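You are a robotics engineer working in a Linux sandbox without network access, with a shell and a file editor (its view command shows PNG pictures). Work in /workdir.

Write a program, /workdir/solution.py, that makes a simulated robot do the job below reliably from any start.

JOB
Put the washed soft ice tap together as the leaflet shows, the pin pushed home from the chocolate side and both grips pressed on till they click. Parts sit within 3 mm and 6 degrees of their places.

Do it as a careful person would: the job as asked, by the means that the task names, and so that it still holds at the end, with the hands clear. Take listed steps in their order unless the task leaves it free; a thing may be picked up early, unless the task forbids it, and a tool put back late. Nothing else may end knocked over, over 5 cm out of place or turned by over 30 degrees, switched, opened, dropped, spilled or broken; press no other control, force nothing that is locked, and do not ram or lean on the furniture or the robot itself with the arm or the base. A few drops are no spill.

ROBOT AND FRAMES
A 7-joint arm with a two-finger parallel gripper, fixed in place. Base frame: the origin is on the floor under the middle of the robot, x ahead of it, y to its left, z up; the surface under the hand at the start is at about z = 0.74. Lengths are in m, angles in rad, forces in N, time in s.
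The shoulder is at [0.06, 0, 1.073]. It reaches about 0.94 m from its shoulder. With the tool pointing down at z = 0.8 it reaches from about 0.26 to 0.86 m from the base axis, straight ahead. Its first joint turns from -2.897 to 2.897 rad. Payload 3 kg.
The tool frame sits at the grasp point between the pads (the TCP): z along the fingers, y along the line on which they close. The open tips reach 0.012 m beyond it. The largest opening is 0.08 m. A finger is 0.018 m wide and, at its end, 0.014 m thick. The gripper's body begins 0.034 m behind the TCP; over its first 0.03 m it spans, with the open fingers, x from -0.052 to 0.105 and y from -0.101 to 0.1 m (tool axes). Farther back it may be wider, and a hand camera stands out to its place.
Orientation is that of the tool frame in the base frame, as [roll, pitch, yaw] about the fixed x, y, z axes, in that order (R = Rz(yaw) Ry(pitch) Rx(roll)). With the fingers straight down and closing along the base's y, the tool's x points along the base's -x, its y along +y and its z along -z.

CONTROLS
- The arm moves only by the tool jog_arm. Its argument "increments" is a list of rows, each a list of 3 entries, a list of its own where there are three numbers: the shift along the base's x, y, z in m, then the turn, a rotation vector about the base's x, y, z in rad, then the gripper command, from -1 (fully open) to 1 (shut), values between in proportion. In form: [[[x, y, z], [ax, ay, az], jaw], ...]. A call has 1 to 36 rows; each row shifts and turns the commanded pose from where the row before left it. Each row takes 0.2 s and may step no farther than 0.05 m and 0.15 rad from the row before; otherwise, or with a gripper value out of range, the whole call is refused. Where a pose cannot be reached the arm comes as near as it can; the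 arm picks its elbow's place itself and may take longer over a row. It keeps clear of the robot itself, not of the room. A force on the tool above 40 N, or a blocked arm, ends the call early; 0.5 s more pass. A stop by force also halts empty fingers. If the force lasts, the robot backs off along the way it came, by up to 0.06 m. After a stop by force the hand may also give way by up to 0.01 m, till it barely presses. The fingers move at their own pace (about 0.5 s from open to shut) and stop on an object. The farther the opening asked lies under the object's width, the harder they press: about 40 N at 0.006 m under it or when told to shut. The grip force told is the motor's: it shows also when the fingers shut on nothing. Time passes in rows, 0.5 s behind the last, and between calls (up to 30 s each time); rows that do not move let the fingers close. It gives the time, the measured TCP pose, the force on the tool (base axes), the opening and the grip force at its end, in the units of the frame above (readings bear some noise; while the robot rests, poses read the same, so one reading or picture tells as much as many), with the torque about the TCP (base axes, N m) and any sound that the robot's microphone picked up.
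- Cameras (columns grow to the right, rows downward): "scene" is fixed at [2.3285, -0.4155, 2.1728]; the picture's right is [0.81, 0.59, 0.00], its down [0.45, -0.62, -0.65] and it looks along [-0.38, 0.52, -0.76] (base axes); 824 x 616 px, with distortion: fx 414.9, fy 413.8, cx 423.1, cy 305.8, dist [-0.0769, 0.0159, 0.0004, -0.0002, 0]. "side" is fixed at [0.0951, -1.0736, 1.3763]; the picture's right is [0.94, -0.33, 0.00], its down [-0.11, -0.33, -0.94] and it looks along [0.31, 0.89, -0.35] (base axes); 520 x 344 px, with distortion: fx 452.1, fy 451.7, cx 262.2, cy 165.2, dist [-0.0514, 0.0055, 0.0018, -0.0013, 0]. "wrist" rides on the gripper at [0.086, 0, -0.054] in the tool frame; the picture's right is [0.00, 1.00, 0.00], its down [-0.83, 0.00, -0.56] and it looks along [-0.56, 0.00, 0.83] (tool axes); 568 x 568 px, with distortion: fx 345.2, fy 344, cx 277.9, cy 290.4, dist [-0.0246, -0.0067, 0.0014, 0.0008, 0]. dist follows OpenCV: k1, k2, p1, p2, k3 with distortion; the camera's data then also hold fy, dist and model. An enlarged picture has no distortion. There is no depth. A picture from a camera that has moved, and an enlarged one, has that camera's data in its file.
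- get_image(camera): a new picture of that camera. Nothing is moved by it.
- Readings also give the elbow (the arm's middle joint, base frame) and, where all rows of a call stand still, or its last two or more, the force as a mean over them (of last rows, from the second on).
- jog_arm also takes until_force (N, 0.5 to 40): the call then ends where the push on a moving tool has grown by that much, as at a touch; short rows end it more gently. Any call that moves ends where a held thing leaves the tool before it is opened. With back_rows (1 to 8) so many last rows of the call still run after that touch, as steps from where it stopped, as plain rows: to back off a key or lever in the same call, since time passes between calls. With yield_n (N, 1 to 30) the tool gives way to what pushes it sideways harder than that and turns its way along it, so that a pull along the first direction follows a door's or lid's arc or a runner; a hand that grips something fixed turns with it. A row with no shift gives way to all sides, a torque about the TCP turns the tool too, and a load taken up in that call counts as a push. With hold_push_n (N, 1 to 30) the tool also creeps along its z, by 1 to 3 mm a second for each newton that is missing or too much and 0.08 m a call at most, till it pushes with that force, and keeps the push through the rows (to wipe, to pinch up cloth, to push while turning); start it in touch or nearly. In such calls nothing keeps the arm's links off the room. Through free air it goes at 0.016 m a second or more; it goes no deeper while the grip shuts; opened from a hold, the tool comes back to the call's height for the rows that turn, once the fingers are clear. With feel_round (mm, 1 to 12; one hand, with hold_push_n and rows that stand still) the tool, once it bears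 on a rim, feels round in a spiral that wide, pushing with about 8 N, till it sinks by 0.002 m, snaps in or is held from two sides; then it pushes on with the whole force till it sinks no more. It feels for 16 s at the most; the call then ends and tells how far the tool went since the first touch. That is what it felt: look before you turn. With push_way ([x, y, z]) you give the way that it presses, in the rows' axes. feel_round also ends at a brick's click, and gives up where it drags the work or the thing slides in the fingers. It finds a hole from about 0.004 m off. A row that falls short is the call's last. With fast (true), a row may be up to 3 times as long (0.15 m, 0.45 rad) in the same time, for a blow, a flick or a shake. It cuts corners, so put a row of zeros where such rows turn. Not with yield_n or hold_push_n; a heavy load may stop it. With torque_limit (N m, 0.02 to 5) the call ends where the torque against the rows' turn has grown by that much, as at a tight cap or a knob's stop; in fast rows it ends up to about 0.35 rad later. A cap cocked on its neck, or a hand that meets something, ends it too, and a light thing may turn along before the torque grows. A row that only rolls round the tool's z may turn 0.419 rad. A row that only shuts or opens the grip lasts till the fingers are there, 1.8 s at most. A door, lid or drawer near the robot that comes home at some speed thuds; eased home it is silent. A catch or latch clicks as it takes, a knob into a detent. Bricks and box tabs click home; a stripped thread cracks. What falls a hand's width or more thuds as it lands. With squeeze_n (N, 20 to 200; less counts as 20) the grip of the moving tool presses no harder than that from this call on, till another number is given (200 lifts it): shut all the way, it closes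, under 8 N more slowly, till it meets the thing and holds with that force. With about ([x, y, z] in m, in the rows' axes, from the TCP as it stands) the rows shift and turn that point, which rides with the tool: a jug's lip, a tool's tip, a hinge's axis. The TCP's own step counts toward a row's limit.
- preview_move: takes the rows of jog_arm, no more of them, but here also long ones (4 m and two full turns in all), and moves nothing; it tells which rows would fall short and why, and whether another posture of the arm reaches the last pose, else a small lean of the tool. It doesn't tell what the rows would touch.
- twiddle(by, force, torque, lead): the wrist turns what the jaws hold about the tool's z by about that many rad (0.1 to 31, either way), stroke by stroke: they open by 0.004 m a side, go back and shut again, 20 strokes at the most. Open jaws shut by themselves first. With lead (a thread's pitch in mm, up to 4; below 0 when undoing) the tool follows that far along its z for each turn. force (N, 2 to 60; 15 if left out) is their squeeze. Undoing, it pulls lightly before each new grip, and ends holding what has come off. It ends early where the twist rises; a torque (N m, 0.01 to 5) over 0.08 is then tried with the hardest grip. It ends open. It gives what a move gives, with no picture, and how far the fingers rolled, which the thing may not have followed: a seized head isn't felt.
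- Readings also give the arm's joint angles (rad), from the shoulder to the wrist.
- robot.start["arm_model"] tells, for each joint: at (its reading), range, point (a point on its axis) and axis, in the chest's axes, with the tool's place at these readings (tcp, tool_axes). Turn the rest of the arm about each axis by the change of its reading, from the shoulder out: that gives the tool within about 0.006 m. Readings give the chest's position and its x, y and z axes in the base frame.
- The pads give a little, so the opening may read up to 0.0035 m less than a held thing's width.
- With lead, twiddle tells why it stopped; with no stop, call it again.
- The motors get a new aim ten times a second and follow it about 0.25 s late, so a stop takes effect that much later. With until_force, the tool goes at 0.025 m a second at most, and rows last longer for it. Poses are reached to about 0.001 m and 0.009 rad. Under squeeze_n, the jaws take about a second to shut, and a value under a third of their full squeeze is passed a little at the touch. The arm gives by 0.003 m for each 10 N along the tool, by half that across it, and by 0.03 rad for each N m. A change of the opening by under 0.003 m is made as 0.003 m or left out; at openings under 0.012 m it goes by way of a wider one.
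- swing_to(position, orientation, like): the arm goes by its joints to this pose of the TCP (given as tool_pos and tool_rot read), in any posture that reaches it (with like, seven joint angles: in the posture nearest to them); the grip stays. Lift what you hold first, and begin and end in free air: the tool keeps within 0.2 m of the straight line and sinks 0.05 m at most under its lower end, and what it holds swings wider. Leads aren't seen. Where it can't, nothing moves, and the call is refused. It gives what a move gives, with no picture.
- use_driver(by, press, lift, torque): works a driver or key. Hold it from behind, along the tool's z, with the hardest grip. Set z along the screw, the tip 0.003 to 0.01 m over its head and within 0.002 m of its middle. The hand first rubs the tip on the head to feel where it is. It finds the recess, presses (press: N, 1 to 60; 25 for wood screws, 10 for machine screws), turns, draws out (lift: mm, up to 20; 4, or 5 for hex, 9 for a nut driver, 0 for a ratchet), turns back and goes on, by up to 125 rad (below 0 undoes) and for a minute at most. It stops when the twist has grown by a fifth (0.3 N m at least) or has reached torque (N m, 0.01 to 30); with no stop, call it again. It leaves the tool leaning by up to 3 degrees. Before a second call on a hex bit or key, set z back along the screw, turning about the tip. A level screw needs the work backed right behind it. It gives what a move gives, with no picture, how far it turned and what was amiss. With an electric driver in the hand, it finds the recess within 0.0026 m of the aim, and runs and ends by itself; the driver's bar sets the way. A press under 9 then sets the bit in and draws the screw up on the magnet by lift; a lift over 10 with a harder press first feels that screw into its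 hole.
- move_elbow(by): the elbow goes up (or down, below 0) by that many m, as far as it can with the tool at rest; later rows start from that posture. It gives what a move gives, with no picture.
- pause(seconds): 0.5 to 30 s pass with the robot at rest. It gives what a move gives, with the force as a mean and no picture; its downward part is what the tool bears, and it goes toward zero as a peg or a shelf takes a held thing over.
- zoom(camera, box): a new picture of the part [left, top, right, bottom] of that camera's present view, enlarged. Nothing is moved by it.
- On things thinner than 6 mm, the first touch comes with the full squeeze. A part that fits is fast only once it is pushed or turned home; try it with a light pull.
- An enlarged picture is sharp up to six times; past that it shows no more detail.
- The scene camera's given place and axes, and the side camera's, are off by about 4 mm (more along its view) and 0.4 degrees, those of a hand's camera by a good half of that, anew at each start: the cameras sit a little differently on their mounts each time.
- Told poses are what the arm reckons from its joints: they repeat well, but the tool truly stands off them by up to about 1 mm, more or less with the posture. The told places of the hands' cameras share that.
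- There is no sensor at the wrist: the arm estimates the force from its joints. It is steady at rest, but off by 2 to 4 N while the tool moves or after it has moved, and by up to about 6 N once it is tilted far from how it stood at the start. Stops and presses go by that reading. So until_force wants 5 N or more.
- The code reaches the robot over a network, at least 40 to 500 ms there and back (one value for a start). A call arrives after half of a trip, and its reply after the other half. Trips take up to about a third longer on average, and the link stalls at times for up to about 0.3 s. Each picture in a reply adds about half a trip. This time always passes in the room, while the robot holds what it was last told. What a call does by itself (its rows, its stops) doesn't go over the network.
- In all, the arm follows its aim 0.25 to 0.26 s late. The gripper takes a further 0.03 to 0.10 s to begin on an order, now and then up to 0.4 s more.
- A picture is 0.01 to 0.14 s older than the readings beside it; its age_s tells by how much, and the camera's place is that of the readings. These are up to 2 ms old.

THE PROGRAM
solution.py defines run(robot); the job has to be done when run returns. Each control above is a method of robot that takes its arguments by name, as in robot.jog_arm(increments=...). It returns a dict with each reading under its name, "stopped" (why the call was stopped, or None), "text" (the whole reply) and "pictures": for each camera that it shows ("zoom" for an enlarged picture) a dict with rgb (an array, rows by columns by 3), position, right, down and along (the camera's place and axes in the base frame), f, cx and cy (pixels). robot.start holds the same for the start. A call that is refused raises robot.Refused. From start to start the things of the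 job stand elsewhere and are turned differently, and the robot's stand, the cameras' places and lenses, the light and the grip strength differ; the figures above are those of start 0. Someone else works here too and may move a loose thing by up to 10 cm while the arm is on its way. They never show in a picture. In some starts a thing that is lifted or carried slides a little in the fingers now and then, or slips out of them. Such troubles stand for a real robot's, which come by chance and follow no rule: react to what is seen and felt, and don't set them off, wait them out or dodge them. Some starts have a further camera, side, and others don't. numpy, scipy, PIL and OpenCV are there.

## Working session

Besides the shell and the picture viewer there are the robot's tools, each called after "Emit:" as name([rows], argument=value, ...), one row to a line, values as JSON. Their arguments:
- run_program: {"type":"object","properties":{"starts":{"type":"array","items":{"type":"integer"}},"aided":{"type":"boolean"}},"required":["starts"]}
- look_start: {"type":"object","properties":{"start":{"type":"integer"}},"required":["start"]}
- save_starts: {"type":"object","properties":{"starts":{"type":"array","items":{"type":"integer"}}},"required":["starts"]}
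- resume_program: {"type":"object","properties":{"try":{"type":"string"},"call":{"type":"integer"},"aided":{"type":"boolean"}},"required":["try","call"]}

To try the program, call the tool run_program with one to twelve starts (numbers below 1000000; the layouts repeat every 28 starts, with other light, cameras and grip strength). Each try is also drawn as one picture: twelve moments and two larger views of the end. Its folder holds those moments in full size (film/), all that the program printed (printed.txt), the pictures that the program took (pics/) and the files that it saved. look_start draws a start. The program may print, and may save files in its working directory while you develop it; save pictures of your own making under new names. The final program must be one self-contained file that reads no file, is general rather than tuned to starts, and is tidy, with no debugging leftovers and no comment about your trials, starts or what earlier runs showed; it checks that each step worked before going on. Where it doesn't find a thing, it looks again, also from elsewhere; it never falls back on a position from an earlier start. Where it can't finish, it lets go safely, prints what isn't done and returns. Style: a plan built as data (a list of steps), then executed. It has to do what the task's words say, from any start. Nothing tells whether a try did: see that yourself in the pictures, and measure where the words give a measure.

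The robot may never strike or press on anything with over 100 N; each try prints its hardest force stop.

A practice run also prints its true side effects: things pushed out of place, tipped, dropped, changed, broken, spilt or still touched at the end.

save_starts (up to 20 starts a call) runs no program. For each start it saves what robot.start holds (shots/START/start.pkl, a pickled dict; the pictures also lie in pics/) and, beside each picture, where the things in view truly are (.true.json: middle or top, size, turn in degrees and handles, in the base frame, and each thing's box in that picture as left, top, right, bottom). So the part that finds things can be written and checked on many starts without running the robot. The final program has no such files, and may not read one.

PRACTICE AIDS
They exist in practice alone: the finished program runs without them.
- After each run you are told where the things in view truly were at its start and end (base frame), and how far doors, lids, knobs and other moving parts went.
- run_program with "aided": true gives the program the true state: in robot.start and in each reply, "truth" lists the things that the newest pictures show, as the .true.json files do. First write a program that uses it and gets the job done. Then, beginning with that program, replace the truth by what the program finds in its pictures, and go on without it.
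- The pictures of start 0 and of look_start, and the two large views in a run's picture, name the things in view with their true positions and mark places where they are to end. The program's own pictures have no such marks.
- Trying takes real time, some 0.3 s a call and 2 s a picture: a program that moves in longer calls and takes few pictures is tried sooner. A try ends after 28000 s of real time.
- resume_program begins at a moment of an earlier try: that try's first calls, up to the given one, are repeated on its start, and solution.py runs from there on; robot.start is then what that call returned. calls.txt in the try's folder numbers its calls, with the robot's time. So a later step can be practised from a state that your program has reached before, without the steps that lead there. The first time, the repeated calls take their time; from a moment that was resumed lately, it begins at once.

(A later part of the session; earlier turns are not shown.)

```bash
cd /workdir && cat src/d_spot.py src/i_plan.py src/h_grasp.py
```

```text
# ---------------------------------------------------------------- searching pictures by outline

SLANTS = 8


@lru_cache(maxsize=None)
def resting_poses(kind, propped):
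    """The ways a part can rest over the origin, on the table or on a board; or propped on something, anyhow."""
    yaws = [spin(Z, yaw) for yaw in np.arange(0, 360, 2.5 if kind is PIN else 15 if propped else 7.5)]
    levels = [0, BOARD_TOP]
    if propped:
        ways = [(spin(X, tilt) @ spin(Z, roll), yaws, [0]) for tilt in range(15, 180, 5 if kind is PIN else 15)
                for roll in np.arange(0, 359, 360 if kind.turned else 15 / np.sin(np.radians(tilt)))]
    elif kind is PIN:
        ways = [(spin(X, 90), yaws, [13]), (spin(X, 93), yaws, levels)]
    elif kind.turned:
        ways = [(np.eye(4), yaws[:1], levels), (spin(X, 180), yaws[:1], levels), (spin(X, 90), yaws, levels),
                (spin(X, 100), yaws, [0]), (spin(X, 80), yaws, [0])]
        ways += [(spin(X, 151), yaws[::4], levels)] * (kind is GRIP)
    else:
        ways = [(face, yaws, levels) for face in (np.eye(4), spin(Y, 92), spin(Y, -92), spin(X, 94), spin(X, -121))]
        ways += [(spin(heading(prop), 12) @ spin(Y, side), yaws, [0])
                 for side in (90, -90) for prop in np.radians([0, 90, 180, 270])]
    poses = []
    for face, turns, heights in ways:
        face = face @ shift(-kind.shape.middle)
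        lowest = apply(face, kind.shape.corners)[:, 2].min()
        poses += [shift((height * MM - lowest) * Z) @ yaw @ face for yaw in turns for height in heights]
    return np.array(poses)


@lru_cache(maxsize=None)
def outline_from(shape, sight):
    """Some evenly picked edge points and their ways, as they show from this side of a shape."""
    points, ways = shape.lines(np.eye(4), shape.middle + 0.3 * unit(sight))[:2]
    picks = np.linspace(0, len(points) - 1, 56).astype(int)
    return np.stack([points[picks], ways[picks]])


def edge_maps(view, scale):
    """For each slant, how strong an edge of that slant is near each pixel; scale is in pixels to the m."""
    stride = max(1, round(0.45 * MM * scale))
    tones = view.tones(0.8 * stride)
    right, down = (np.roll(tones, -stride, axis) - np.roll(tones, stride, axis) for axis in (1, 0))
    xx, xy, yy = (np.sum(a * b, 2) for a, b in ((right, right), (right, down), (down, down)))
    strength, slant = ramp(np.sqrt(xx + yy), 0.04, 0.22) ** 0.7, np.arctan2(2 * xy, xx - yy) / 2
    reach = 2 * round(1.2 * MM * scale) + 1
    maps = []
    for k in range(SLANTS):
        fitting = (strength * ramp(np.abs(np.cos(slant - k * np.pi / SLANTS)), 0.87, 0.97)).astype(np.float32)
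        fitting = cv2.GaussianBlur(cv2.dilate(fitting, np.ones((reach, reach))), (0, 0), 0.8 * MM * scale)
        maps.append(fitting - 0.5 * cv2.blur(fitting, (4 * reach, 4 * reach)))
    maps = np.array(maps)
    maps[:, [0, -1]] = maps[:, :, [0, -1]] = 0.15
    for shape, at in view.blockers:
        maps[:, view.cover(shape.solids, at, 0.5 * MM)] = 0.25
    return maps


def outline_search(views, maps, kind, places, count, propped=False):
    """The resting poses over these places, which lie near one another, whose outlines show best; and their scores."""
    centre = places.mean(0)
    poses, scores = shift(centre) @ resting_poses(kind, propped), 0
    for view, edges in zip(views, maps):
        sights = unit(np.einsum("nji,nj->ni", poses[:, :3, :3], view.eye - poses[:, :3, 3]))
        lines = np.array([outline_from(kind.shape, tuple(sight)) for sight in np.rint(5 * sights).astype(int)])
        points, ways = (lines @ poses[:, None, :3, :3].transpose(0, 1, 3, 2)).transpose(1, 0, 2, 3)
        points = points + poses[:, None, :3, 3]
        along = view.project(points + MM * ways) - view.project(points)
        slants = np.rint(np.arctan2(along[..., 0], -along[..., 1]) / np.pi * SLANTS).astype(np.int32) % SLANTS
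        seen = ((points - view.eye) @ view.pose[:3, :3]).astype(np.float32).transpose(2, 0, 1)
        moves = ((places - centre) @ view.pose[:3, :3]).astype(np.float32)
        layers, found = slants * np.int32(edges[0].size), []
        for move in moves:
            scale = np.float32(view.f) / np.maximum(seen[2] + move[2], 0.01)
            column, row = (((seen[k] + move[k]) * scale + np.float32(view.centre[k] + 0.5))
                           .clip(0, int(view.size[k]) - 1).astype(np.int32) for k in (0, 1))
            found.append(edges.ravel()[layers + row * np.int32(view.size[0]) + column].mean(1))
        scores = scores + np.array(found) / len(views)
    best = np.argsort(-scores, axis=None)[:count]
    place, rest = np.unravel_index(best, scores.shape)
    poses = poses[rest]
    poses[:, :3, 3] += places[place] - centre
    return poses, scores[place, rest]


def grid(middle, reach, step):
    offsets = np.arange(-int(reach / step), int(reach / step) + 1) * step
    places = np.array(list(itertools.product(offsets, offsets, [0])))
    return middle + places[np.linalg.norm(places, axis=1) <= reach]


def overlaps(shape, at, things):
    """Whether a shape at this pose would lie well inside one of the things."""
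    cloud = apply(at, shape.cloud[::3])
    return any(other.distance(apply(inverse(place), cloud)).min() < -5 * MM for other, place in things)


def recognise(views, kind, places, known, propped, guesses):
    """The pose of a part that lies over one of these places or at a guess, and how well the pictures bear it out."""
    shape, middle = kind.shape, places.mean(0)
    edges = [edge_maps(view, view.f / view.depth(middle + 0.02 * Z)) for view in views]
    poses, scores = outline_search(views, edges, kind, places, 3000, propped)
    scores = scores + 0.15 * colour_scores(views, [evidence(view, []) for view in views], shape, poses, middle)
    poses = [at for at in poses[distinct(shape, poses, scores, 40, kind.turned, 0.2)] if not overlaps(shape, at, known)]
    stiffness = spring((4, 4, 4), (8, 8, 8)) if propped else spring((4, 4, 2), (4, 4, 8))
    at, quality = best_fit(views, shape, [*guesses, *poses[:10]], (3, 2.2, 1.5, 1, 0.6), stiffness, blockers=known,
                           enough=0.88)
    if propped and quality:
        again = best_fit(views, shape, [at], (4, 3, 2.2, 1.5, 1, 0.6), stiffness, blockers=known)
        return again if again[1] > quality else (at, quality)
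    return at, quality


def skin_pixels(view, shape, at, known):
    """The rows and columns in which a shape's skin shows, and the colours that it should have there."""
    points, normals = apply(at, shape.dots[:, :3]), shape.dots[:, 3:6] @ at[:3, :3].T
    pixels = view.project(points)
    shows = view.contains(pixels) & (np.sum(normals * unit(view.eye - points), 1) > 0.35)
    shows &= shape.shown(at, view.eye, points, [*view.blockers, *known])
    return *pixels[shows, ::-1].round().astype(int).T, shape.dots[shows, 6].astype(int)


def colour_share(views, shape, at, known):
    """How much of a shape's skin has its own colour in the pictures."""
    shares = []
    for view in views:
        rows, columns, colours = skin_pixels(view, shape, at, known)
        shares += [*view.colours[colours, rows, columns]]
    return np.mean(shares) if shares else 0.0


def lever_flavour(views, at, known):
    """Which lever lies at this pose: the chocolate one is darker and redder than the table."""
    browns = []
    for view in views:
        rows, columns, _ = skin_pixels(view, VANILLA.shape, at, known)
        browns += [*(view.hues[0] - view.tint[0] - 0.3 * view.hues[2])[rows, columns]]
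    return CHOCOLATE if browns and np.median(browns) > 0.3 else VANILLA


def suggestions(views, kinds, places, known):
    """Rows of a score, a kind and a place where wide pictures seem to show such a part, best first."""
    probes = places + 15 * MM * Z
    shows, bare = [], np.zeros(len(places), bool)
    for view in views:
        ground = cv2.blur(np.maximum(view.colours[WOOD], view.colours[BLUE]), (9, 9))
        pixels = view.project(probes)
        shown = view.contains(pixels, 10)
        for shape, at in [*known, *view.blockers]:
            shown[shown] = ~shape.hides(at, view.eye, probes[shown])
        column, row = pixels[shown].astype(int).T
        bare[shown] |= cv2.erode(ground, np.ones((11, 11)))[row, column] > 0.6
        shows.append(shown)
    tiles = {}
    for place, shown in zip(places[~bare], np.transpose(shows)[~bare]):
        if shown.any():
            tiles.setdefault(tuple(place[:2] // 0.05), []).append((place, shown))
    edges = [edge_maps(view, view.f / (view.eye[2] - places[0, 2])) for view in views]
    colours, found = [evidence(view, []) for view in views], []
    for kind in dict.fromkeys(kinds):
        middles, scores = [np.zeros((0, 3))], [[]]
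        for tile in tiles.values():
            members, shown = map(np.array, zip(*tile))
            chosen = np.flatnonzero(shown.sum(0) >= 0.7 * shown.sum(0).max())
            seeing, their_edges, their_colours = ([items[k] for k in chosen] for items in (views, edges, colours))
            poses, outlines = outline_search(seeing, their_edges, kind, members, 40)
            tones = colour_scores(seeing, their_colours, kind.shape, poses, members[0])
            middles.append(apply_each(poses, kind.shape.middle[None])[:, 0])
            scores.append(outlines + 0.2 * np.minimum(tones, 0.6) - 0.03 * (len(chosen) == 1))
        middles, scores = np.vstack(middles), np.concatenate(scores)
        for _ in range(kinds.count(kind) + 2):
            if len(scores) and scores.max() > 0.3:
                found.append((scores.max(), kind, middles[scores.argmax()]))
                scores[np.linalg.norm((middles - found[-1][2])[:, :2], axis=1) < 22 * MM] = 0
    return sorted(found, key=lambda row: -row[0])


# ---------------------------------------------------------------- the plan


@dataclass(frozen=True, eq=False)
class Nearing:
    """The block is drawn toward the robot by this distance and turned by up to this angle, if the work needs it."""
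    words: str
    distance: float
    degrees: float


@dataclass(frozen=True, eq=False)
class Step:
    """A part and its seat, in the block's frame.

    The part comes along the way from so far off (lead), and meets the seat at depth from home. It is pushed with
    force at most, up to over past home; where it catches, it is tried so far aside (play). It may be let go of on the
    way, where it stands short of home by a rest.
    """
    words: str
    kind: Kind
    home: np.ndarray
    way: np.ndarray
    lead: float
    depth: float
    force: float
    over: float
    play: float
    rests: tuple = (0.0,)
    clearance: float = 0.0
    clicks: bool = False


def valve_step(words, side):
    return Step(words, VALVE, shift(np.array([side * BORE_X, BORE_Y, BORE_FLOOR]) * MM), -Z,
                lead=80 * MM, depth=50 * MM, force=10, over=3 * MM, play=1.5 * MM)


def lever_step(words, kind, side):
    return Step(words, kind, shift(np.array([side * BORE_X, PIVOT_Y, PIVOT_Z]) * MM), Y,
                lead=68 * MM, depth=54 * MM, force=8, over=0.3 * MM, play=0.9 * MM, clearance=1.5 * MM)


def pin_step(words):
    return Step(words, PIN, frame(-X, Z, np.array([BLOCK_HALF, PIVOT_Y, PIVOT_Z]) * MM), -X,
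                lead=122 * MM, depth=109 * MM, force=8, over=3 * MM, play=2 * MM,
                rests=(0.0, 30 * MM, 55 * MM, 75 * MM))


def grip_step(words, side):
    return Step(words, GRIP, shift(np.array([side * BORE_X, PIVOT_Y, PIVOT_Z + STEM_TOP - 0.7]) * MM), -Z,
                lead=35 * MM, depth=10 * MM, force=32, over=9 * MM, play=1.5 * MM, clicks=True)


FITTINGS = [
    valve_step("drop a valve into the vanilla bore", -1),
    valve_step("drop a valve into the chocolate bore", 1),
    lever_step("slide the vanilla lever onto its valve", VANILLA, -1),
    lever_step("slide the chocolate lever onto its valve", CHOCOLATE, 1),
    pin_step("push the pin home from the chocolate side"),
    grip_step("press a grip onto the vanilla lever", -1),
    grip_step("press a grip onto the chocolate lever", 1),
]
LAST_LOOK = [step for step in FITTINGS[:-1] if step.kind in (PIN, GRIP)]
PLAN = [Nearing("bring the block within reach", 40 * MM, 22), *FITTINGS, *LAST_LOOK]


# ---------------------------------------------------------------- choosing grasps

TIP = 11.5 * MM
SEEN_AHEAD = 80 * MM  # the hand's camera sees no farther along the tool's x
STANDOFF, RETREAT, LIFT = 65 * MM, 45 * MM, 45 * MM
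SPINS = np.array([spin(Z, degrees) for degrees in range(0, 360, 10)])


@dataclass(frozen=True, eq=False)
class Grasp:
    """The tool's pose in a part's frame, the part's width there, and the price of this hold."""
    tool: np.ndarray
    width: float
    cost: float


@dataclass(frozen=True, eq=False)
class Reach:
    """A pose for the tool, the free pose from which it gets there, the posture in that one, and their price.

    Where the jaws come askew, they turn the part as they shut.
    """
    tool: np.ndarray
    entry: np.ndarray
    joints: np.ndarray
    opening: float
    cost: float
    askew: bool = False


LEVER_HOLDS = (((0, 0, 48), Z, (X, -X), 14, 4, 0), ((0, 0, 36), Z, (X, -X), 14, 4, 0.4),
               ((0, 0, 0), Z, (X, -X), 18, 4, 0.8), ((0, 0, 47), Z, (Y, -Y), 12, 5, 0.3),
               ((0, 0, 27), Z, (Y, -Y), 12, 5, 0.6), ((0, 25, -5.4), Y, (Z, -Z), 10.8, 5, 0.8))
HOLDS = {  # place, the part's length there, lines for the jaws, width, half the height of a flat face (mm), price
    VALVE: [((0, 0, height), Z, (Y,), 24, 0, cost) for height, cost in ((72.5, 0), (36, 0.5), (14, 0.8))],
    VANILLA: LEVER_HOLDS,
    CHOCOLATE: LEVER_HOLDS,
    PIN: [((0, 0, height), Z, (Y,), width, 0, cost)
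          for height, width, cost in ((-12, 18, 0), (-16, 18, 0.3), (18, 6, 0.8), (38, 6, 0.8), (58, 6, 1))],
    GRIP: [((0, 0, 17), Z, (Y,), 24.5, 0, 0), ((0, 0, 12), Z, (Y,), 24.5, 0, 0.3),
           ((0, 0, 13.8), X, (Z, -Z), 27.6, 3, 1)]}
LUG_WIDTH = 22 * MM
LUG_HOLDS = np.array([shift(np.array([0, PIVOT_Y, PIVOT_Z]) * MM) @ spin(X, roll) @ frame(-Z, line, (0, 0, 0))
                      @ spin(Y, pitch) @ shift((bite * MM - TIP) * Z) for roll, line, pitch, bite in
                      itertools.product(range(-20, 21, 5), (Y, -Y), range(-30, 31, 10), (3, 5, 7))])


def backed(tools, distance):
    return tools @ shift(-distance * Z)


@lru_cache(maxsize=None)
def grasps(kind):
    """All ways to hold a part, best first: pitched about the jaws' line, with the tips more or less past its axis."""
    found = []
    for place, length, lines, width, flat, cost in HOLDS[kind]:
        for line, pitch, bite in itertools.product(lines, range(0, 360, 15), (9.5, 7, 4.5, 2, -0.5)):
            tool = frame(length, line, np.array(place) * MM) @ spin(Y, pitch) @ shift((bite * MM - TIP) * Z)
            shallow = max(9.5 - bite - flat - 3 * abs(np.sin(np.radians(2 * pitch))), 0)
            cloud = apply(inverse(tool), kind.shape.cloud)
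            if shallow < 8 and hand_distance(cloud, width * MM) > -0.7 * MM and hand_distance(cloud, 0, False) > 4 * MM:
                unseen = cloud[:, 0].max() > SEEN_AHEAD
                found.append(Grasp(tool, width * MM, cost + 0.03 * shallow ** 2 + 0.03 * (9.5 - bite) + 2.5 * unseen))
    return sorted(found, key=lambda grasp: grasp.cost)


def spun(kind, at):
    """The poses in which a part looks the same."""
    return at @ SPINS if kind.turned else at[None]


def lean_cost(tools):
    """The price of leaning the tool; it may not point upward."""
    lean = np.arccos(np.clip(-tools[..., 2, 2], -1, 1))
    return np.where(lean < 1.6, 0.4 * lean ** 2 + 0.2 * lean ** 4, np.inf)


def best_reach(kinematics, obstacles, stages, limit=np.inf, prices=0.0):
    """The cheapest of some straight runs of the tool that is clear and within reach, or None.

    Each stage gives the jaws' opening, one pose of each run and a load: first where it works, then where it begins.
    """
    tools = np.stack([poses for _, poses, _ in stages])
    costs, room = lean_cost(tools[0]) + prices, np.full(tools.shape[1], SIGHT)
    alive = np.flatnonzero((costs < limit) & np.all([kinematics.within_reach(poses) for poses in tools], 0))
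    for (opening, _, load), poses in zip(stages, tools):
        if len(alive):
            room[alive] = np.minimum(room[alive], obstacles.hand_gaps(poses[alive], opening, load))
            alive = alive[(room[alive] > 1.2 * MM) & (costs[alive] + room_cost(room[alive]) < limit)]
    if not len(alive):
        return None
    costs = costs[alive] + room_cost(room[alive])
    working, margins = kinematics.postures(tools[0, alive])
    alive, costs, working = alive[margins > 0.08], costs[margins > 0.08], working[margins > 0.08]
    if not len(alive):
        return None
    joints, reached = kinematics.solve(tools[:, alive].reshape(-1, 4, 4), np.tile(working, (len(tools), 1)), rounds=12)
    usable = reached & (obstacles.link_gaps(*kinematics.forward(joints)[1:]) > 0)
    margins = np.where(usable, kinematics.margin(joints), -1).reshape(len(tools), -1).min(0)
    costs = np.where(margins > 0.08, costs + 12 * np.maximum(0.4 - margins, 0) ** 2 + working[:, 2] ** 4, np.inf)
    k = costs.argmin()
    if costs[k] >= limit:
        return None
    return Reach(tools[0, alive[k]], tools[1, alive[k]], joints[len(alive) + k], stages[0][0], costs[k])


def room_cost(room):
    return 0.02 * np.maximum(7 - room / MM, 0) ** 2


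def reach_to_take(kinematics, obstacles, thing, grasp, limit, end=None, skew=0):
    """Grasp a part and lift it; or bring it straight to the given end and draw the opened hand back."""
    tools = spun(thing.kind, thing.at) @ grasp.tool
    cloud, span = apply(inverse(grasp.tool), thing.kind.shape.cloud[::4]), grasp.width
    if skew:
        tools = np.array([nudge(tool, np.r_[0, 0, 0, side * np.radians(skew) * Z]) for tool in tools
                          for side in (1, -1) if tool[2, 2] < -0.6]).reshape(-1, 4, 4)
        span = span / np.cos(np.radians(skew)) + 18 * MM * np.tan(np.radians(skew))
    for slack, price in ((8 * MM, 0), (4 * MM, 0.5)):
        opening = span + 2 * slack
        if skew:
            points = apply(thing.at, thing.kind.shape.cloud[::2])
            prices = [0 if hand_distance(apply(inverse(tool), points), opening) > MM else np.inf for tool in tools]
        stages = [(opening, tools, None), (opening, backed(tools, STANDOFF), None),
                  (opening, backed(tools, STANDOFF / 3), None), (grasp.width, tools, None)]
        if end is None:
            stages += [(grasp.width, shift(share * LIFT * Z) @ tools, cloud) for share in (0.6, 1)]
        else:
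            ends = spun(thing.kind, end) @ grasp.tool
            stages += [(grasp.width, ends, None), (opening, ends, None), (opening, backed(ends, RETREAT), None)]
        reach = len(tools) and best_reach(kinematics, obstacles, stages, limit - price, np.array(prices) if skew else 0)
        if reach:
            return replace(reach, cost=reach.cost + price, askew=skew > 0)
    return None


def reach_to_put(kinematics, obstacles, ends, run, grasp, limit=np.inf):
    """Bring a held part by this straight run to one of the poses, and draw the opened hand back."""
    tools, opening = ends @ grasp.tool, grasp.width + 8 * MM
    stages = [(opening, tools, None), *((grasp.width, shift(-share * run) @ tools, None) for share in (1, 0.6, 0.3)),
              (opening, backed(tools, RETREAT / 2), None), (opening, backed(tools, RETREAT), None)]
    return best_reach(kinematics, obstacles, stages, limit)


def plan_move(kinematics, obstacles, thing, holds, ends, run, limit=np.inf, skew=0):
    """The cheapest grasp with which a part can be taken and brought to one of the poses, with both reaches; or None."""
    starts, best = spun(thing.kind, thing.at), None
    bounds = [(lean_cost(starts @ grasp.tool).min(), lean_cost(ends @ grasp.tool).min()) for grasp in holds]
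    for grasp, (taking, putting) in sorted(zip(holds, bounds), key=lambda pair: pair[0].cost + sum(pair[1])):
        if grasp.cost + taking + putting >= limit - 0.2:
            break
        take = reach_to_take(kinematics, obstacles, thing, grasp, limit - grasp.cost - putting, skew=skew)
        put = take and reach_to_put(kinematics, obstacles, ends, run, grasp, limit - grasp.cost - take.cost)
        if put:
            best, limit = (grasp, take, put), grasp.cost + take.cost + put.cost
    return best
```

```bash
cd /workdir && cat src/c_parts.py src/b_model.py
```

```text
# ---------------------------------------------------------------- the things on the table (sizes in mm)

PLATE_TOP, DECK, BORE_FLOOR = 12.5, 98, 48
PIVOT_Y, PIVOT_Z = -21.5, 109.1
BORE_X, BORE_Y = 28, 12.5
BLOCK_HALF = 52
BLOCK_TOPS = (DECK, 109, 121)  # the deck, the levers' forks and the lugs
BOARD_TOP = 10
STEM_TOP = 57


def valve_shape():
    """Origin under the foot, z toward the head."""
    return Shape([Solid(lathe([(9.5, 0), (12, 3), (12, 49.7)]), WHITE),
                  Solid(lathe([(5, 48), (5, 68)], 24), WHITE),
                  Solid(lathe([(12, 66), (12, 77), (11, 78)]), WHITE)],
                 [mark(ring(12.05, height), RED, out=way * Z)
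                  for height, way in ((8.2, -1), (10.3, 1), (36.2, -1), (38.3, 1))])


def lever_shape(colour):
    """Origin in the hub, x along the pin, y toward the fork, z along the stem."""
    prong = ((5.6, 27), (9, 27), (9, 43), (7.7, 43), (5.6, 38))
    return Shape([Solid(along_x(lathe([(11, -9), (11, 9)])), colour),
                  Solid(rounded_box((-7, 7), (-6, 6), (5, STEM_TOP), 1.7), colour),
                  Solid(box((-9, 9), (5, 28.3), (-10.8, 0)), colour),
                  *[Solid([(side * x, y, z) for x, y in prong for z in (-10.8, 0)], colour) for side in (-1, 1)],
                  Solid(lathe([(3.5, 55), (3.5, 64.8), (2.4, 67)], 24), STEEL)],
                 [mark(along_x(ring(4.9, side * 9)), PLAIN, side * X) for side in (-1, 1)])


def pin_shape():
    """Origin under the head, z toward the tip."""
    return Shape([Solid(lathe([(8, -20), (9, -19), (9, -1), (8, 0)]), RED),
                  Solid(lathe([(3, -1), (3, 102), (1.2, 109)], 24), STEEL)], spacing=2)


def grip_shape():
    """Origin in the mouth of the hole, z toward the dome."""
    return Shape([Solid(lathe([(10.4, 0), (11.8, 11.7), (12.3, 18.5), (11, 24.5), (6, 27.6)]), BLACK)],
                 [mark(ring(5.3, 0), PLAIN, -Z)], spacing=2)


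def block_shape():
    """Origin under the plate's middle, x toward the chocolate side, y toward the back."""
    front = -37.5
    solids = [Solid(box((-BLOCK_HALF, BLOCK_HALF), (front, 35.4), (38.6, DECK)), WHITE)]
    marks, patches = [], []
    pivot = np.array([0, PIVOT_Y, PIVOT_Z])
    for low, high in ((-BLOCK_HALF, -37.7), (-18.3, 18.3), (37.7, BLOCK_HALF)):
        solids.append(Solid(along_x(lathe([(11, low), (11, high)])) + pivot, WHITE))
        solids.append(Solid(box((low, high), (PIVOT_Y - 8.8, PIVOT_Y + 8.8), (DECK - 0.1, PIVOT_Z - 6)), WHITE))
        marks += [mark(along_x(ring(4.85, x)) + pivot, PLAIN, way) for x, way in ((low, -X), (high, X))]
    for side, colour in ((-1, YELLOW), (1, BROWN)):
        bore = np.array([side * BORE_X, BORE_Y, DECK])
        marks.append(mark(ring(12.4, 0) + bore, PLAIN, Z))
        patches.append(Solid(lathe([(12.4, -1), (12.4, 1)], 16) + bore, BLACK))
        label = [(side * x, front, z) for x, z in ((5, 61.8), (49, 61.8), (49, 84), (5, 84))]
        marks.append(mark(label, colour, -Y))
        patches.append(Solid(box((side * 5, side * 49), (front - 1, front + 1), (61.8, 84)), colour))
    solids.append(Solid(box((-35.8, 35.8), (35.4, 47), (PLATE_TOP, 91.9)), STEEL))
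    return Shape(solids, marks, patches, [Solid(box((-85, 85), (-65, 65), (0, PLATE_TOP)), STEEL)],
                 spacing=4, dots=900)


def valve_board_shape():
    seats = [Solid(lathe([(17, 5), (17, 22)], 24) + (x, 35, 0), BLUE) for x in (-35, 35)]
    pegs = [Solid(lathe([(3, 5), (3, 15)], 8) + (x, -35, 0), BLUE) for x in (-35, 35)]
    return Shape([Solid(box((-75, 75), (-75, 75), (0, BOARD_TOP)), BLUE), *seats, *pegs],
                 [mark(ring(12.7, 22) + (x, 35, 0), PLAIN, Z) for x in (-35, 35)], spacing=5, dots=700)


def lever_board_shape():
    cradles = [Solid(box((x - 4, x + 4), (-62, -28), (5, 24)), BLUE) for x in (-35, 43)]
    return Shape([Solid(box((-85, 85), (-75, 75), (0, BOARD_TOP)), BLUE), *cradles], spacing=5, dots=700)


def leaflet_shape():
    """Origin under the middle of the stand, whose printed face looks along -y."""
    return Shape([Solid([(x, y, z) for x in (-210, 210) for y, z in ((-96.5, 0), (96.5, 0), (38, 265))], PAPER)],
                 spacing=9, dots=900)


def finger_pieces(side, opening, grown=0.0):
    """One finger in the tool's frame: the tip with the pad, and the shank that leans outward from it."""
    def piece(sections):
        return [(x * (half + grown), side * (opening / 2 / MM + y), z)
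                for z, half, inner, outer in sections for x in (-1, 1) for y in (inner - grown, outer + grown)]
    return [piece([(11.5 + grown, 9, 0, 14), (-8 - grown, 9.5, 0, 15)]),
            piece([(-8, 9.5, 3, 15), (-24, 10.5, 11, 26), (-40, 10.5, 2, 26)])]


@lru_cache(maxsize=None)
def fingers_shape(opening):
    """What the hand's camera sees of the hand, a little enlarged."""
    pieces = [piece for side in (-1, 1) for piece in finger_pieces(side, opening, 0.8)]
    pieces.append(box((-21, 21), (-102, 102), (-60, -33)))
    return Shape([Solid(piece, PLAIN) for piece in pieces], spacing=20)


@dataclass(frozen=True, eq=False)
class Kind:
    """A sort of thing: its model, the colour that it is found by, and whether it is turned about its z."""
    name: str
    shape: Shape
    colour: int
    turned: bool = False

    def nearest(self, target, at):
        """The pose that looks like the target and takes the least turn from the given one."""
        return frame(target[:3, 2], at[:3, 1], target[:3, 3]) if self.turned else target


@dataclass(eq=False)
class Thing:
    kind: Kind
    at: np.ndarray

    @property
    def middle(self):
        return apply(self.at, self.kind.shape.middle)


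LEAFLET = Kind("leaflet", leaflet_shape(), PAPER)
BLOCK = Kind("tap block", block_shape(), WHITE)
LEVER_BOARD = Kind("lever board", lever_board_shape(), BLUE)
VALVE_BOARD = Kind("valve board", valve_board_shape(), BLUE)
VALVE = Kind("valve", valve_shape(), WHITE, turned=True)
VANILLA = Kind("vanilla lever", lever_shape(YELLOW), YELLOW)
CHOCOLATE = Kind("chocolate lever", lever_shape(BROWN), BROWN)
PIN = Kind("pin", pin_shape(), RED, turned=True)
GRIP = Kind("grip", grip_shape(), BLACK, turned=True)
FIXTURES = (LEAFLET, BLOCK, LEVER_BOARD, VALVE_BOARD)
LEVERS = (VANILLA, CHOCOLATE)
PARTS = (VALVE, VALVE, *LEVERS, PIN, GRIP, GRIP)


# ---------------------------------------------------------------- shapes

WHITE, STEEL, YELLOW, BROWN, BLACK, RED, BLUE, WOOD, PAPER, PLAIN = range(10)


class Solid:
    """A convex piece of one colour: its corners, its bounding planes and points along its edges."""

    def __init__(self, points, colour):
        points = np.asarray(points, float) * MM
        hull = ConvexHull(points)
        self.colour = colour
        self.corners = points[hull.vertices]
        self.triangles, self.normals = points[hull.simplices], hull.equations[:, :3]
        self.planes = hull.equations[np.unique(hull.equations.round(5), axis=0, return_index=True)[1]]
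        self.middle = (self.corners.min(0) + self.corners.max(0)) / 2
        self.radius = np.linalg.norm(self.corners - self.middle, axis=1).max()
        spacing = np.clip(self.radius / 20, 1.0 * MM, 4 * MM)
        edges = []
        for face, neighbours in enumerate(hull.neighbors):
            for corner, other in enumerate(neighbours):
                first, second = self.normals[[face, other]]
                if other > face and first @ second < 0.9999:
                    a, b = points[np.delete(hull.simplices[face], corner)]
                    kind = CREASE if first @ second < 0.8 else SMOOTH
                    edges.append(edge_samples(a, b, first, second, kind, colour, spacing))
        self.edges = np.vstack(edges)

    def surface(self, spacing):
        """Evenly strewn points on the faces, as rows of place, normal and colour."""
        a, b, c = self.triangles.transpose(1, 0, 2)
        areas = np.cumsum(np.linalg.norm(np.cross(b - a, c - a), axis=1) / 2)
        k = np.arange(int(areas[-1] / spacing ** 2)) + 0.5
        face = np.searchsorted(areas, k * spacing ** 2)
        u, v = (k * 0.7548777) % 1, (k * 0.5698403) % 1
        u, v = np.where(u + v > 1, 1 - u, u)[:, None], np.where(u + v > 1, 1 - v, v)[:, None]
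        points = a[face] + u * (b - a)[face] + v * (c - a)[face]
        return np.column_stack([points, self.normals[face], np.full(len(k), self.colour)])

    def hides(self, eye, points):
        """Which of the points lie behind this piece or inside it, seen from the eye."""
        rays, way = points - eye, self.middle - eye
        near = way @ way - (rays @ way) ** 2 / np.sum(rays * rays, 1) < self.radius ** 2
        hidden = np.zeros(len(points), bool)
        if near.any():
            slope = rays[near] @ self.planes[:, :3].T
            slope[np.abs(slope) < 1e-12] = 1e-12
            cut = -(self.planes[:, :3] @ eye + self.planes[:, 3] + 0.08 * MM) / slope
            enter, leave = np.where(slope < 0, cut, 0).max(1), np.where(slope > 0, cut, 1).min(1)
            hidden[near] = np.maximum(enter, 0) < np.minimum(leave, 1)
        return hidden

    def distance(self, points):
        """A lower bound of the points' distance from the piece; below 0 inside it."""
        return (self.planes[:, :3] @ points.T + self.planes[:, 3:]).max(0)


SMOOTH, CREASE, PAINTED = range(3)


def edge_samples(a, b, first, second, kind, colour, spacing=1.2 * MM):
    """Rows of a point on an edge, its way, the two faces' normals, its kind and its colour.

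    For a painted line the second normal is the way out of the paint.
    """
    count = max(1, round(np.linalg.norm(b - a) / spacing))
    points = a + np.outer((np.arange(count) + 0.5) / count, b - a)
    return np.hstack([points, np.tile(np.r_[unit(b - a), first, second, kind, colour], (count, 1))])


def ring(radius, height, sides=40):
    t = np.arange(sides) * 2 * np.pi / sides
    return np.column_stack([radius * np.cos(t), radius * np.sin(t), np.full(sides, float(height))])


def along_x(points):
    return np.asarray(points)[:, [2, 0, 1]]


def lathe(profile, sides=40):
    """The points of a body turned about z, from (radius, height) pairs."""
    return np.vstack([ring(radius, height, sides) for radius, height in profile])


def box(xs, ys, zs):
    return np.array(list(itertools.product(xs, ys, zs)), float)


def rounded_box(xs, ys, zs, radius):
    inner = box(*[(low + radius, high - radius) for low, high in (xs, ys, zs)])
    ball = lathe([(np.cos(t), np.sin(t)) for t in np.radians([-90, -60, -30, 0, 30, 60, 90])], 12)
    return (inner[:, None] + radius * ball).reshape(-1, 3)


def mark(outline, colour, normal=None, out=None):
    """The border of a patch on a flat face with this normal, or of a band round a barrel that ends this way."""
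    outline = np.asarray(outline, float) * MM
    rows = []
    for a, b in zip(outline, np.roll(outline, -1, 0)):
        radial = unit((a + b) / 2 - outline.mean(0))
        rows.append(edge_samples(a, b, *((radial, out) if normal is None else (normal, radial)), PAINTED, colour))
    return np.vstack(rows)


class Shape:
    """A thing's model: convex pieces, the lines that a camera sees on them, and points on their skin.

    Patches recolour the skin inside them; rough pieces only hide things and stand in the way.
    """

    def __init__(self, solids, marks=(), patches=(), rough=(), spacing=2.5, dots=220):
        self.solids = [*solids, *rough]
        self.corners = np.vstack([solid.corners for solid in self.solids])
        self.middle = (self.corners.min(0) + self.corners.max(0)) / 2
        self.radius = np.linalg.norm(self.corners - self.middle, axis=1).max()
        self.edges = np.vstack([*(solid.edges[self.bare(solid, solid.edges)] for solid in solids), *marks])
        skins = [solid.surface(spacing * MM) for solid in self.solids]
        skin = np.vstack([skin[self.bare(solid, skin)] for solid, skin in zip(self.solids, skins)])
        for patch in patches:
            skin[patch.distance(skin[:, :3]) < 0, 6] = patch.colour
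        self.dots = skin[np.linspace(0, len(skin) - 1, dots).astype(int)]
        self.mean_outline = len(skin) * (spacing * MM) ** 2 / 4
        creases = [solid.edges[solid.edges[:, 12] == CREASE, :3] for solid in self.solids]
        cloud = np.vstack([*creases, skin[:, :3]])
        self.cloud = cloud[np.unique((cloud / (1.4 * spacing * MM)).round(), axis=0, return_index=True)[1]]

    def bare(self, solid, rows):
        """Which of a piece's points lie in no other piece."""
        outside = [other.distance(rows[:, :3]) > 0.05 * MM for other in self.solids if other is not solid]
        return np.all(outside, 0) if outside else np.ones(len(rows), bool)

    def distance(self, points):
        return np.min([solid.distance(points) for solid in self.solids], 0)

    def hides(self, at, eye, points):
        local = inverse(at)
        eye, points = apply(local, eye), apply(local, points)
        return np.any([solid.hides(eye, points) for solid in self.solids], 0)

    def shown(self, at, eye, points, blockers):
        free = ~self.hides(at, eye, points)
        for shape, place in blockers:
            free[free] = ~shape.hides(place, eye, points[free])
        return free

    def lines(self, at, eye, blockers=()):
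        """The edge points that show from the eye: places, ways, the way out of their colour, that colour."""
        sight = unit(apply(inverse(at), eye) - self.edges[:, :3])
        first, second = np.sum(self.edges[:, 6:9] * sight, 1), np.sum(self.edges[:, 9:12] * sight, 1)
        kind = self.edges[:, 12]
        painted = (kind == PAINTED) & (first > 0.25)
        outline = (kind != PAINTED) & (first * second < 0)
        shows = painted | outline | ((kind == CREASE) & (np.minimum(first, second) > 0.15))
        shows[shows] = self.shown(at, eye, apply(at, self.edges[shows, :3]), blockers)
        edges = self.edges[shows]
        out = edges[:, 9:12] * (painted | outline)[shows, None] + edges[:, 6:9] * outline[shows, None]
        return apply(at, edges[:, :3]), edges[:, 3:6] @ at[:3, :3].T, out @ at[:3, :3].T, edges[:, 13].astype(int)
```

```bash
cd /workdir && cat tail_dev.py tail_drop.py tail_spy.py build.sh; cat dev.py viz.py
```

```text
import sys, traceback
def _wrap_fit():
    g = globals(); bf = best_fit
    def spy_fit(views, shape, starts, *a, **k):
        at, q = bf(views, shape, starts, *a, **k)
        who = sys._getframe(1).f_code.co_name
        if who not in ('calibrate', 'find_standing') and at is not None:
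            d = difference(at @ shift(shape.middle), starts[0] @ shift(shape.middle))
            mid = apply(at, shape.middle)
            T = [t for t in ROBOT.last.get('truth') or [] if (KINDS.get(t['name']) or BLOCK).shape is shape and (t['name'] in KINDS or 'block' in t['name'])]
            tr = min([(np.array(t['centre']) - mid) * 1000 for t in T], key=np.linalg.norm, default='')
            log(f'  fit {who} q{q:.2f} at{(mid*1000).round(1)} tilt{np.degrees(angle(at[:3,2],Z)):.0f} d{(d[:3]*1000).round(1)}{np.degrees(d[3:]).round(1)}', tr if isinstance(tr, str) else f'true{tr.round(1)}')
        return at, q
    g['best_fit'] = spy_fit
_wrap_fit()
def _trace(cls, *names):
    for name in names:
        def wrap(f, name=name):
            def g(self, *a, **k):
                t0 = time.process_time()
                d = []
                for x in a:
                    if isinstance(x, Step): d.append(x.words)
                    elif isinstance(x, Kind): d.append(x.name)
                    elif isinstance(x, Grasp): d.append(f'grasp z{x.tool[:3,2].round(2)} p{(x.tool[:3,3]*1000).round()} c{x.cost:.1f}')
                    elif isinstance(x, Reach): d.append(f'reach z{x.tool[:3,2].round(2)} c{x.cost:.1f} o{x.opening*1000:.0f}')
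                    elif isinstance(x, float): d.append(round(x, 3))
                    elif isinstance(x, np.ndarray) and x.size == 3: d.append((x*1000).round())
                name in ('miss', 'awkwardness') or log(f'{name.upper()}', *d, f'cpu{t0:.0f}')
                try: r = f(self, *a, **k)
                except Trouble as e:
                    log(f'TROUBLE in {name}: {e}'); raise
                if isinstance(r, (bool, float, np.bool_, np.ndarray)): log(f'  {name} ->', np.round(r * 1000, 1) if name in ('miss', 'press') else r)
                return r
            return g
        setattr(cls, name, wrap(getattr(cls, name)))
_trace(Fitter, 'draw_near', 'awkwardness', 'miss', 'pick', 'grasp', 'put', 'set_down', 'insert', 'press', 'is_home', 'push', 'recover')
_trace(Scene, 'survey', 'measure_block', 'examine', 'look_about', 'find_parts')
_pk = Fitter.pick
def _pick(self, step):
    try: return _pk(self, step)
    except Trouble as e:
        sc = self.scene
        if "can't be taken" in str(e): pickle.dump(dict(things=[(t.kind.name, t.at) for t in sc.things], seated={FITTINGS.index(k): sc.things.index(v) for k, v in sc.seated.items()}, table=sc.table, free=sc.free_places, joints=sc.arm.joints), open(f'scene{ROBOT.n}.pkl', 'wb'))
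        raise
Fitter.pick = _pick
_ex = Scene.examine
def _examine(sc, kind, place, guesses=()):
    n = ROBOT.n; state = dict(things=[(t.kind.name, t.at) for t in sc.things], table=sc.table, bias=sc.arm.bias, corr=sc.correction, tint=sc.tint, kind=kind.name, place=place, mount=sc.arm.mount, width=sc.arm.width)
    r = _ex(sc, kind, place, guesses); state['truth'] = ROBOT.last.get('truth'); EX[n] = state; pickle.dump(EX, open('examined.pkl', 'wb'))
    log('  examine ->', r and r.kind.name); return r
Scene.examine = _examine; EX = {}
_run = run
def run(robot):
    global ROBOT
    ROBOT = Spy(robot); t0 = time.time()
    try: _run(ROBOT)
    except Exception:
        log(traceback.format_exc()); raise
    finally: print(f'calls {ROBOT.n} cpu {time.process_time():.0f} real {time.time()-t0:.0f}')

RNG = np.random.default_rng(int(time.time() * 1000) % 2 ** 31); DROPS = []
_follow = Scene.follow
def _drop_follow(sc, route):
    who = sys._getframe(1).f_code.co_name
    if sc.held and who == 'put' and len(DROPS) < 3 and sc.held.kind not in DROPS and RNG.random() < 0.55:
        arm, block = sc.arm, sc.the(BLOCK).at
        qs, legs, q0 = [], [], arm.joints
        for k, (tool, q) in enumerate(route):
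            qs += list(np.linspace(q0, q, 30)[1:]); legs += [k] * 29; q0 = q
        tools = sc.kinematics.forward(np.array(qs))[0]
        mids = apply_each(tools @ sc.held.at, sc.held.kind.shape.middle[None])[:, 0]
        far = np.linalg.norm((mids - block[:3, 3])[:, :2], axis=1)
        near = np.flatnonzero(far < 0.055)
        travelled = np.r_[0, np.cumsum(np.linalg.norm(np.diff(mids, axis=0), axis=1))]
        k = RNG.choice(near) if len(near) and RNG.random() < 0.7 else np.searchsorted(travelled, RNG.random() * travelled[-1])
        _follow(sc, route[:legs[k]] + [(tools[k], qs[k])])
        DROPS.append(sc.held.kind); log('INJECT', sc.held.kind.name, (apply(inverse(block), mids[k]) * 1000).round())
        arm.jaws(arm.width + 12 * MM); arm.rows(np.zeros((4, 6))); sc.held = None
        raise Trouble('injected drop')
    _follow(sc, route)
Scene.follow = _drop_follow

import pickle, time, builtins
np.set_printoptions(precision=2, suppress=True, linewidth=200)
LOG = open('log.txt', 'w')
def log(*a): builtins.print(*a, file=LOG, flush=True)
class Spy:
    def __init__(s, robot):
        s.r, s.start, s.Refused, s.truth, s.n = robot, robot.start, robot.Refused, [], 0
        s.note(robot.start)
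    def note(s, o):
        for t in o.get('truth') or []:
            s.truth = [u for u in s.truth if not (u['name'] == t['name'] and np.linalg.norm(np.subtract(u['centre'], t['centre'])) < 0.004)] + [t]
    def __getattr__(s, name):
        def call(**k):
            try: o = getattr(s.r, name)(**k)
            except s.Refused as e:
                log('   REFUSED', name, e); raise
            s.note(o); s.n += 1; s.last = o
            if 'tool_pos' in o and name not in ('zoom', 'get_image'):
                extra = {a: b for a, b in k.items() if a not in ('increments', 'position', 'orientation', 'like')}
                log(f"   {s.n} {o['time_s']:.0f}s {name[:5]} {len(k.get('increments', []))} {extra or ''} p{np.array(o['tool_pos']) * 1000} F{np.array(o['force']).round(1)} w{o['grip_width'] * 1000:.1f} g{o['grasp_force']:.0f}", o['stopped'] or '', {a: b for a, b in o.items() if a not in s.start and a not in ('truth','mean force') and 'joints allow' not in a} or '')
            return o
        return call
KINDS={'draw valve':VALVE,'vanilla lever':VANILLA,'chocolate lever':CHOCOLATE,'pivot pin':PIN,'lever grip':GRIP}
#!/bin/bash
# build.sh [dev tail files]
cd /workdir; cat src/[a-z]_*.py "$@" > solution.py; python3 -m py_compile solution.py && wc -l solution.py
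import glob,json,pickle,time,sys,os
for _f in sorted(glob.glob('/workdir/src/[a-y]_*.py')): exec(compile(open(_f).read(),_f,'exec'))
from mont import mont
np.set_printoptions(precision=2,suppress=True,linewidth=200)
def loadpic(f):
    d=json.load(open(f[:-4]+'.json')); d['rgb']=cv2.imread(f)[:,:,::-1].copy(); return d
def overlay(view,things,scale=1,flip=True,col=(0,255,0)):
    im=cv2.resize(view.rgb[:,:,::-1],None,fx=scale,fy=scale,interpolation=cv2.INTER_CUBIC).copy()
    for shape,at in things:
        p,w,o,c=shape.lines(at,view.eye,view.blockers)
        for u in (view.project(p)+0.5)*scale-0.5:
            if abs(u).max()<5000: cv2.circle(im,(int(round(u[0]*16)),int(round(u[1]*16))),14,col,-1,cv2.LINE_AA,4)
    return im[::-1,::-1].copy() if flip else im
def tpose(c,yaw,mid): return shift(c)@spin(Z,yaw)@shift(-np.array(mid))

PAL=np.array([(255,255,255),(150,150,150),(0,230,255),(20,70,150),(255,0,255),(0,0,255),(200,100,0),(60,110,60),(0,0,0),(0,0,0)],np.uint8)
def classim(v,flip=True):
    c=v.colours.copy(); c[STEEL]*=0.8; c[RED]*=1.1; c[PLAIN]=0.5; c[PAPER]=0; im=PAL[c.argmax(0)]
    return im[::-1,::-1].copy() if flip else im
def M(o): return pose(Rotation.from_euler('xyz',o['tool_rot']).as_matrix(),o['tool_pos'])
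def truths(s):
    out=[]
    for k in (s%28,s%28+28):
        for f in glob.glob(f'/workdir/shots/{k}/pics/*.true.json'):
            for t in json.load(open(f))['things']:
                if not any(u['name']==t['name'] and np.linalg.norm(np.subtract(u['centre'],t['centre']))<0.004 for u in out): out.append(t)
    return out
def dataset(s):
    d=sorted(glob.glob(f'/workdir/runs/*_start{s}/data.pkl'))[-1]; D=pickle.load(open(d,'rb')); d=os.path.dirname(d)
    for e,f in zip(D['log'],sorted(glob.glob(f"{d}/pics/*.png"))[-len(D['log']):]):
        v=View(loadpic(f),D['tint']); v.pose=v.told@D['corr']; v.blockers=[(fingers_shape(round(e['width'],3)),e['tool'])]; v.tool=e['tool']; e['view']=v
    K={k.name:k for k in FIXTURES}; D['things']=[Thing(K[n],at) for n,at in D['things']]
    D['over']=[e['view'] for e in D['log'] if e['tag']=='over']; D['block']=[e['view'] for e in D['log'] if e['tag']=='block']
    P=[e for e in D['log'] if isinstance(e['tag'],dict)]
    D['parts']=[(P[k]['tag'],[P[k]['view'],P[k+1]['view']]) for k in range(0,len(P),2)]
    return D
KINDS={'draw valve':VALVE,'vanilla lever':VANILLA,'chocolate lever':CHOCOLATE,'pivot pin':PIN,'lever grip':GRIP}
class Mock:
    class Refused(Exception): pass
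    def __init__(s,n):
        s.start=pickle.load(open(f'/workdir/shots/{n}/start.pkl','rb')); s.o=dict(s.start); s.K=Kinematics(s.start); s.log=[]
    def put(s,T,q):
        s.o=dict(s.o,tool_pos=T[:3,3].tolist(),tool_rot=Rotation.from_matrix(T[:3,:3]).as_euler('xyz').tolist(),stopped=None); s.o['joint angles']=list(q); return s.o
    def swing_to(s,position,orientation,like):
        s.log.append('swing'); return s.put(pose(Rotation.from_euler('xyz',orientation).as_matrix(),position),like)
def callpic(d,call):
    L=[l.split() for l in open(d+'/calls.txt')]; P=[int(l[0]) for l in L if l[-1] in('zoom','get_image')]
    F=[f for f in sorted(glob.glob(d+'/pics/*.png'),key=lambda f:int(os.path.basename(f).split('_')[0])) if not os.path.basename(f).startswith('000')]
    return F[P.index(call)]
from t23 import *
def hand_solids(opening):
    out=[s.corners+Y*opening/2 for s in FINGER]; out+=[c*(1,-1,1) for c in out]; return out+[s.corners for s in PALM]
def draw(sc,centre,tools=(),S=700,side=False,size=600,label='',mark=(),opening=0.03,postures=()):
    im=np.full((size,size,3),255,np.uint8); R=spin(Z,-np.degrees(sc.bearing(centre)))
    def px(p):
        c=apply(R,np.atleast_2d(p)-centre)
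        return (np.c_[size/2+c[:,0]*S,size*0.7-c[:,2]*S] if side else np.c_[size/2-c[:,1]*S,size/2-c[:,0]*S]).astype(np.int32)
    for t in sc.things:
        for so in t.kind.shape.solids: cv2.polylines(im,[cv2.convexHull(px(apply(t.at,so.corners)))],True,(0,0,255) if t in mark else (0,0,0),1)
    for T in tools:
        for c in hand_solids(opening): cv2.polylines(im,[cv2.convexHull(px(apply(T,c)))],True,(255,0,0),1)
    for q in postures: cv2.polylines(im,[px(sc.kinematics.forward(q)[1][0])],False,(0,150,0),2)
    cv2.putText(im,label,(5,size-10),0,0.7,(255,0,0),2); return im
def seatall(F,n):
    sc=F.scene
    for step in FITTINGS[:n]:
        p=sc.loose(step.kind)[0]; p.at=F.seat(step)[0]; sc.seated[step]=p
```

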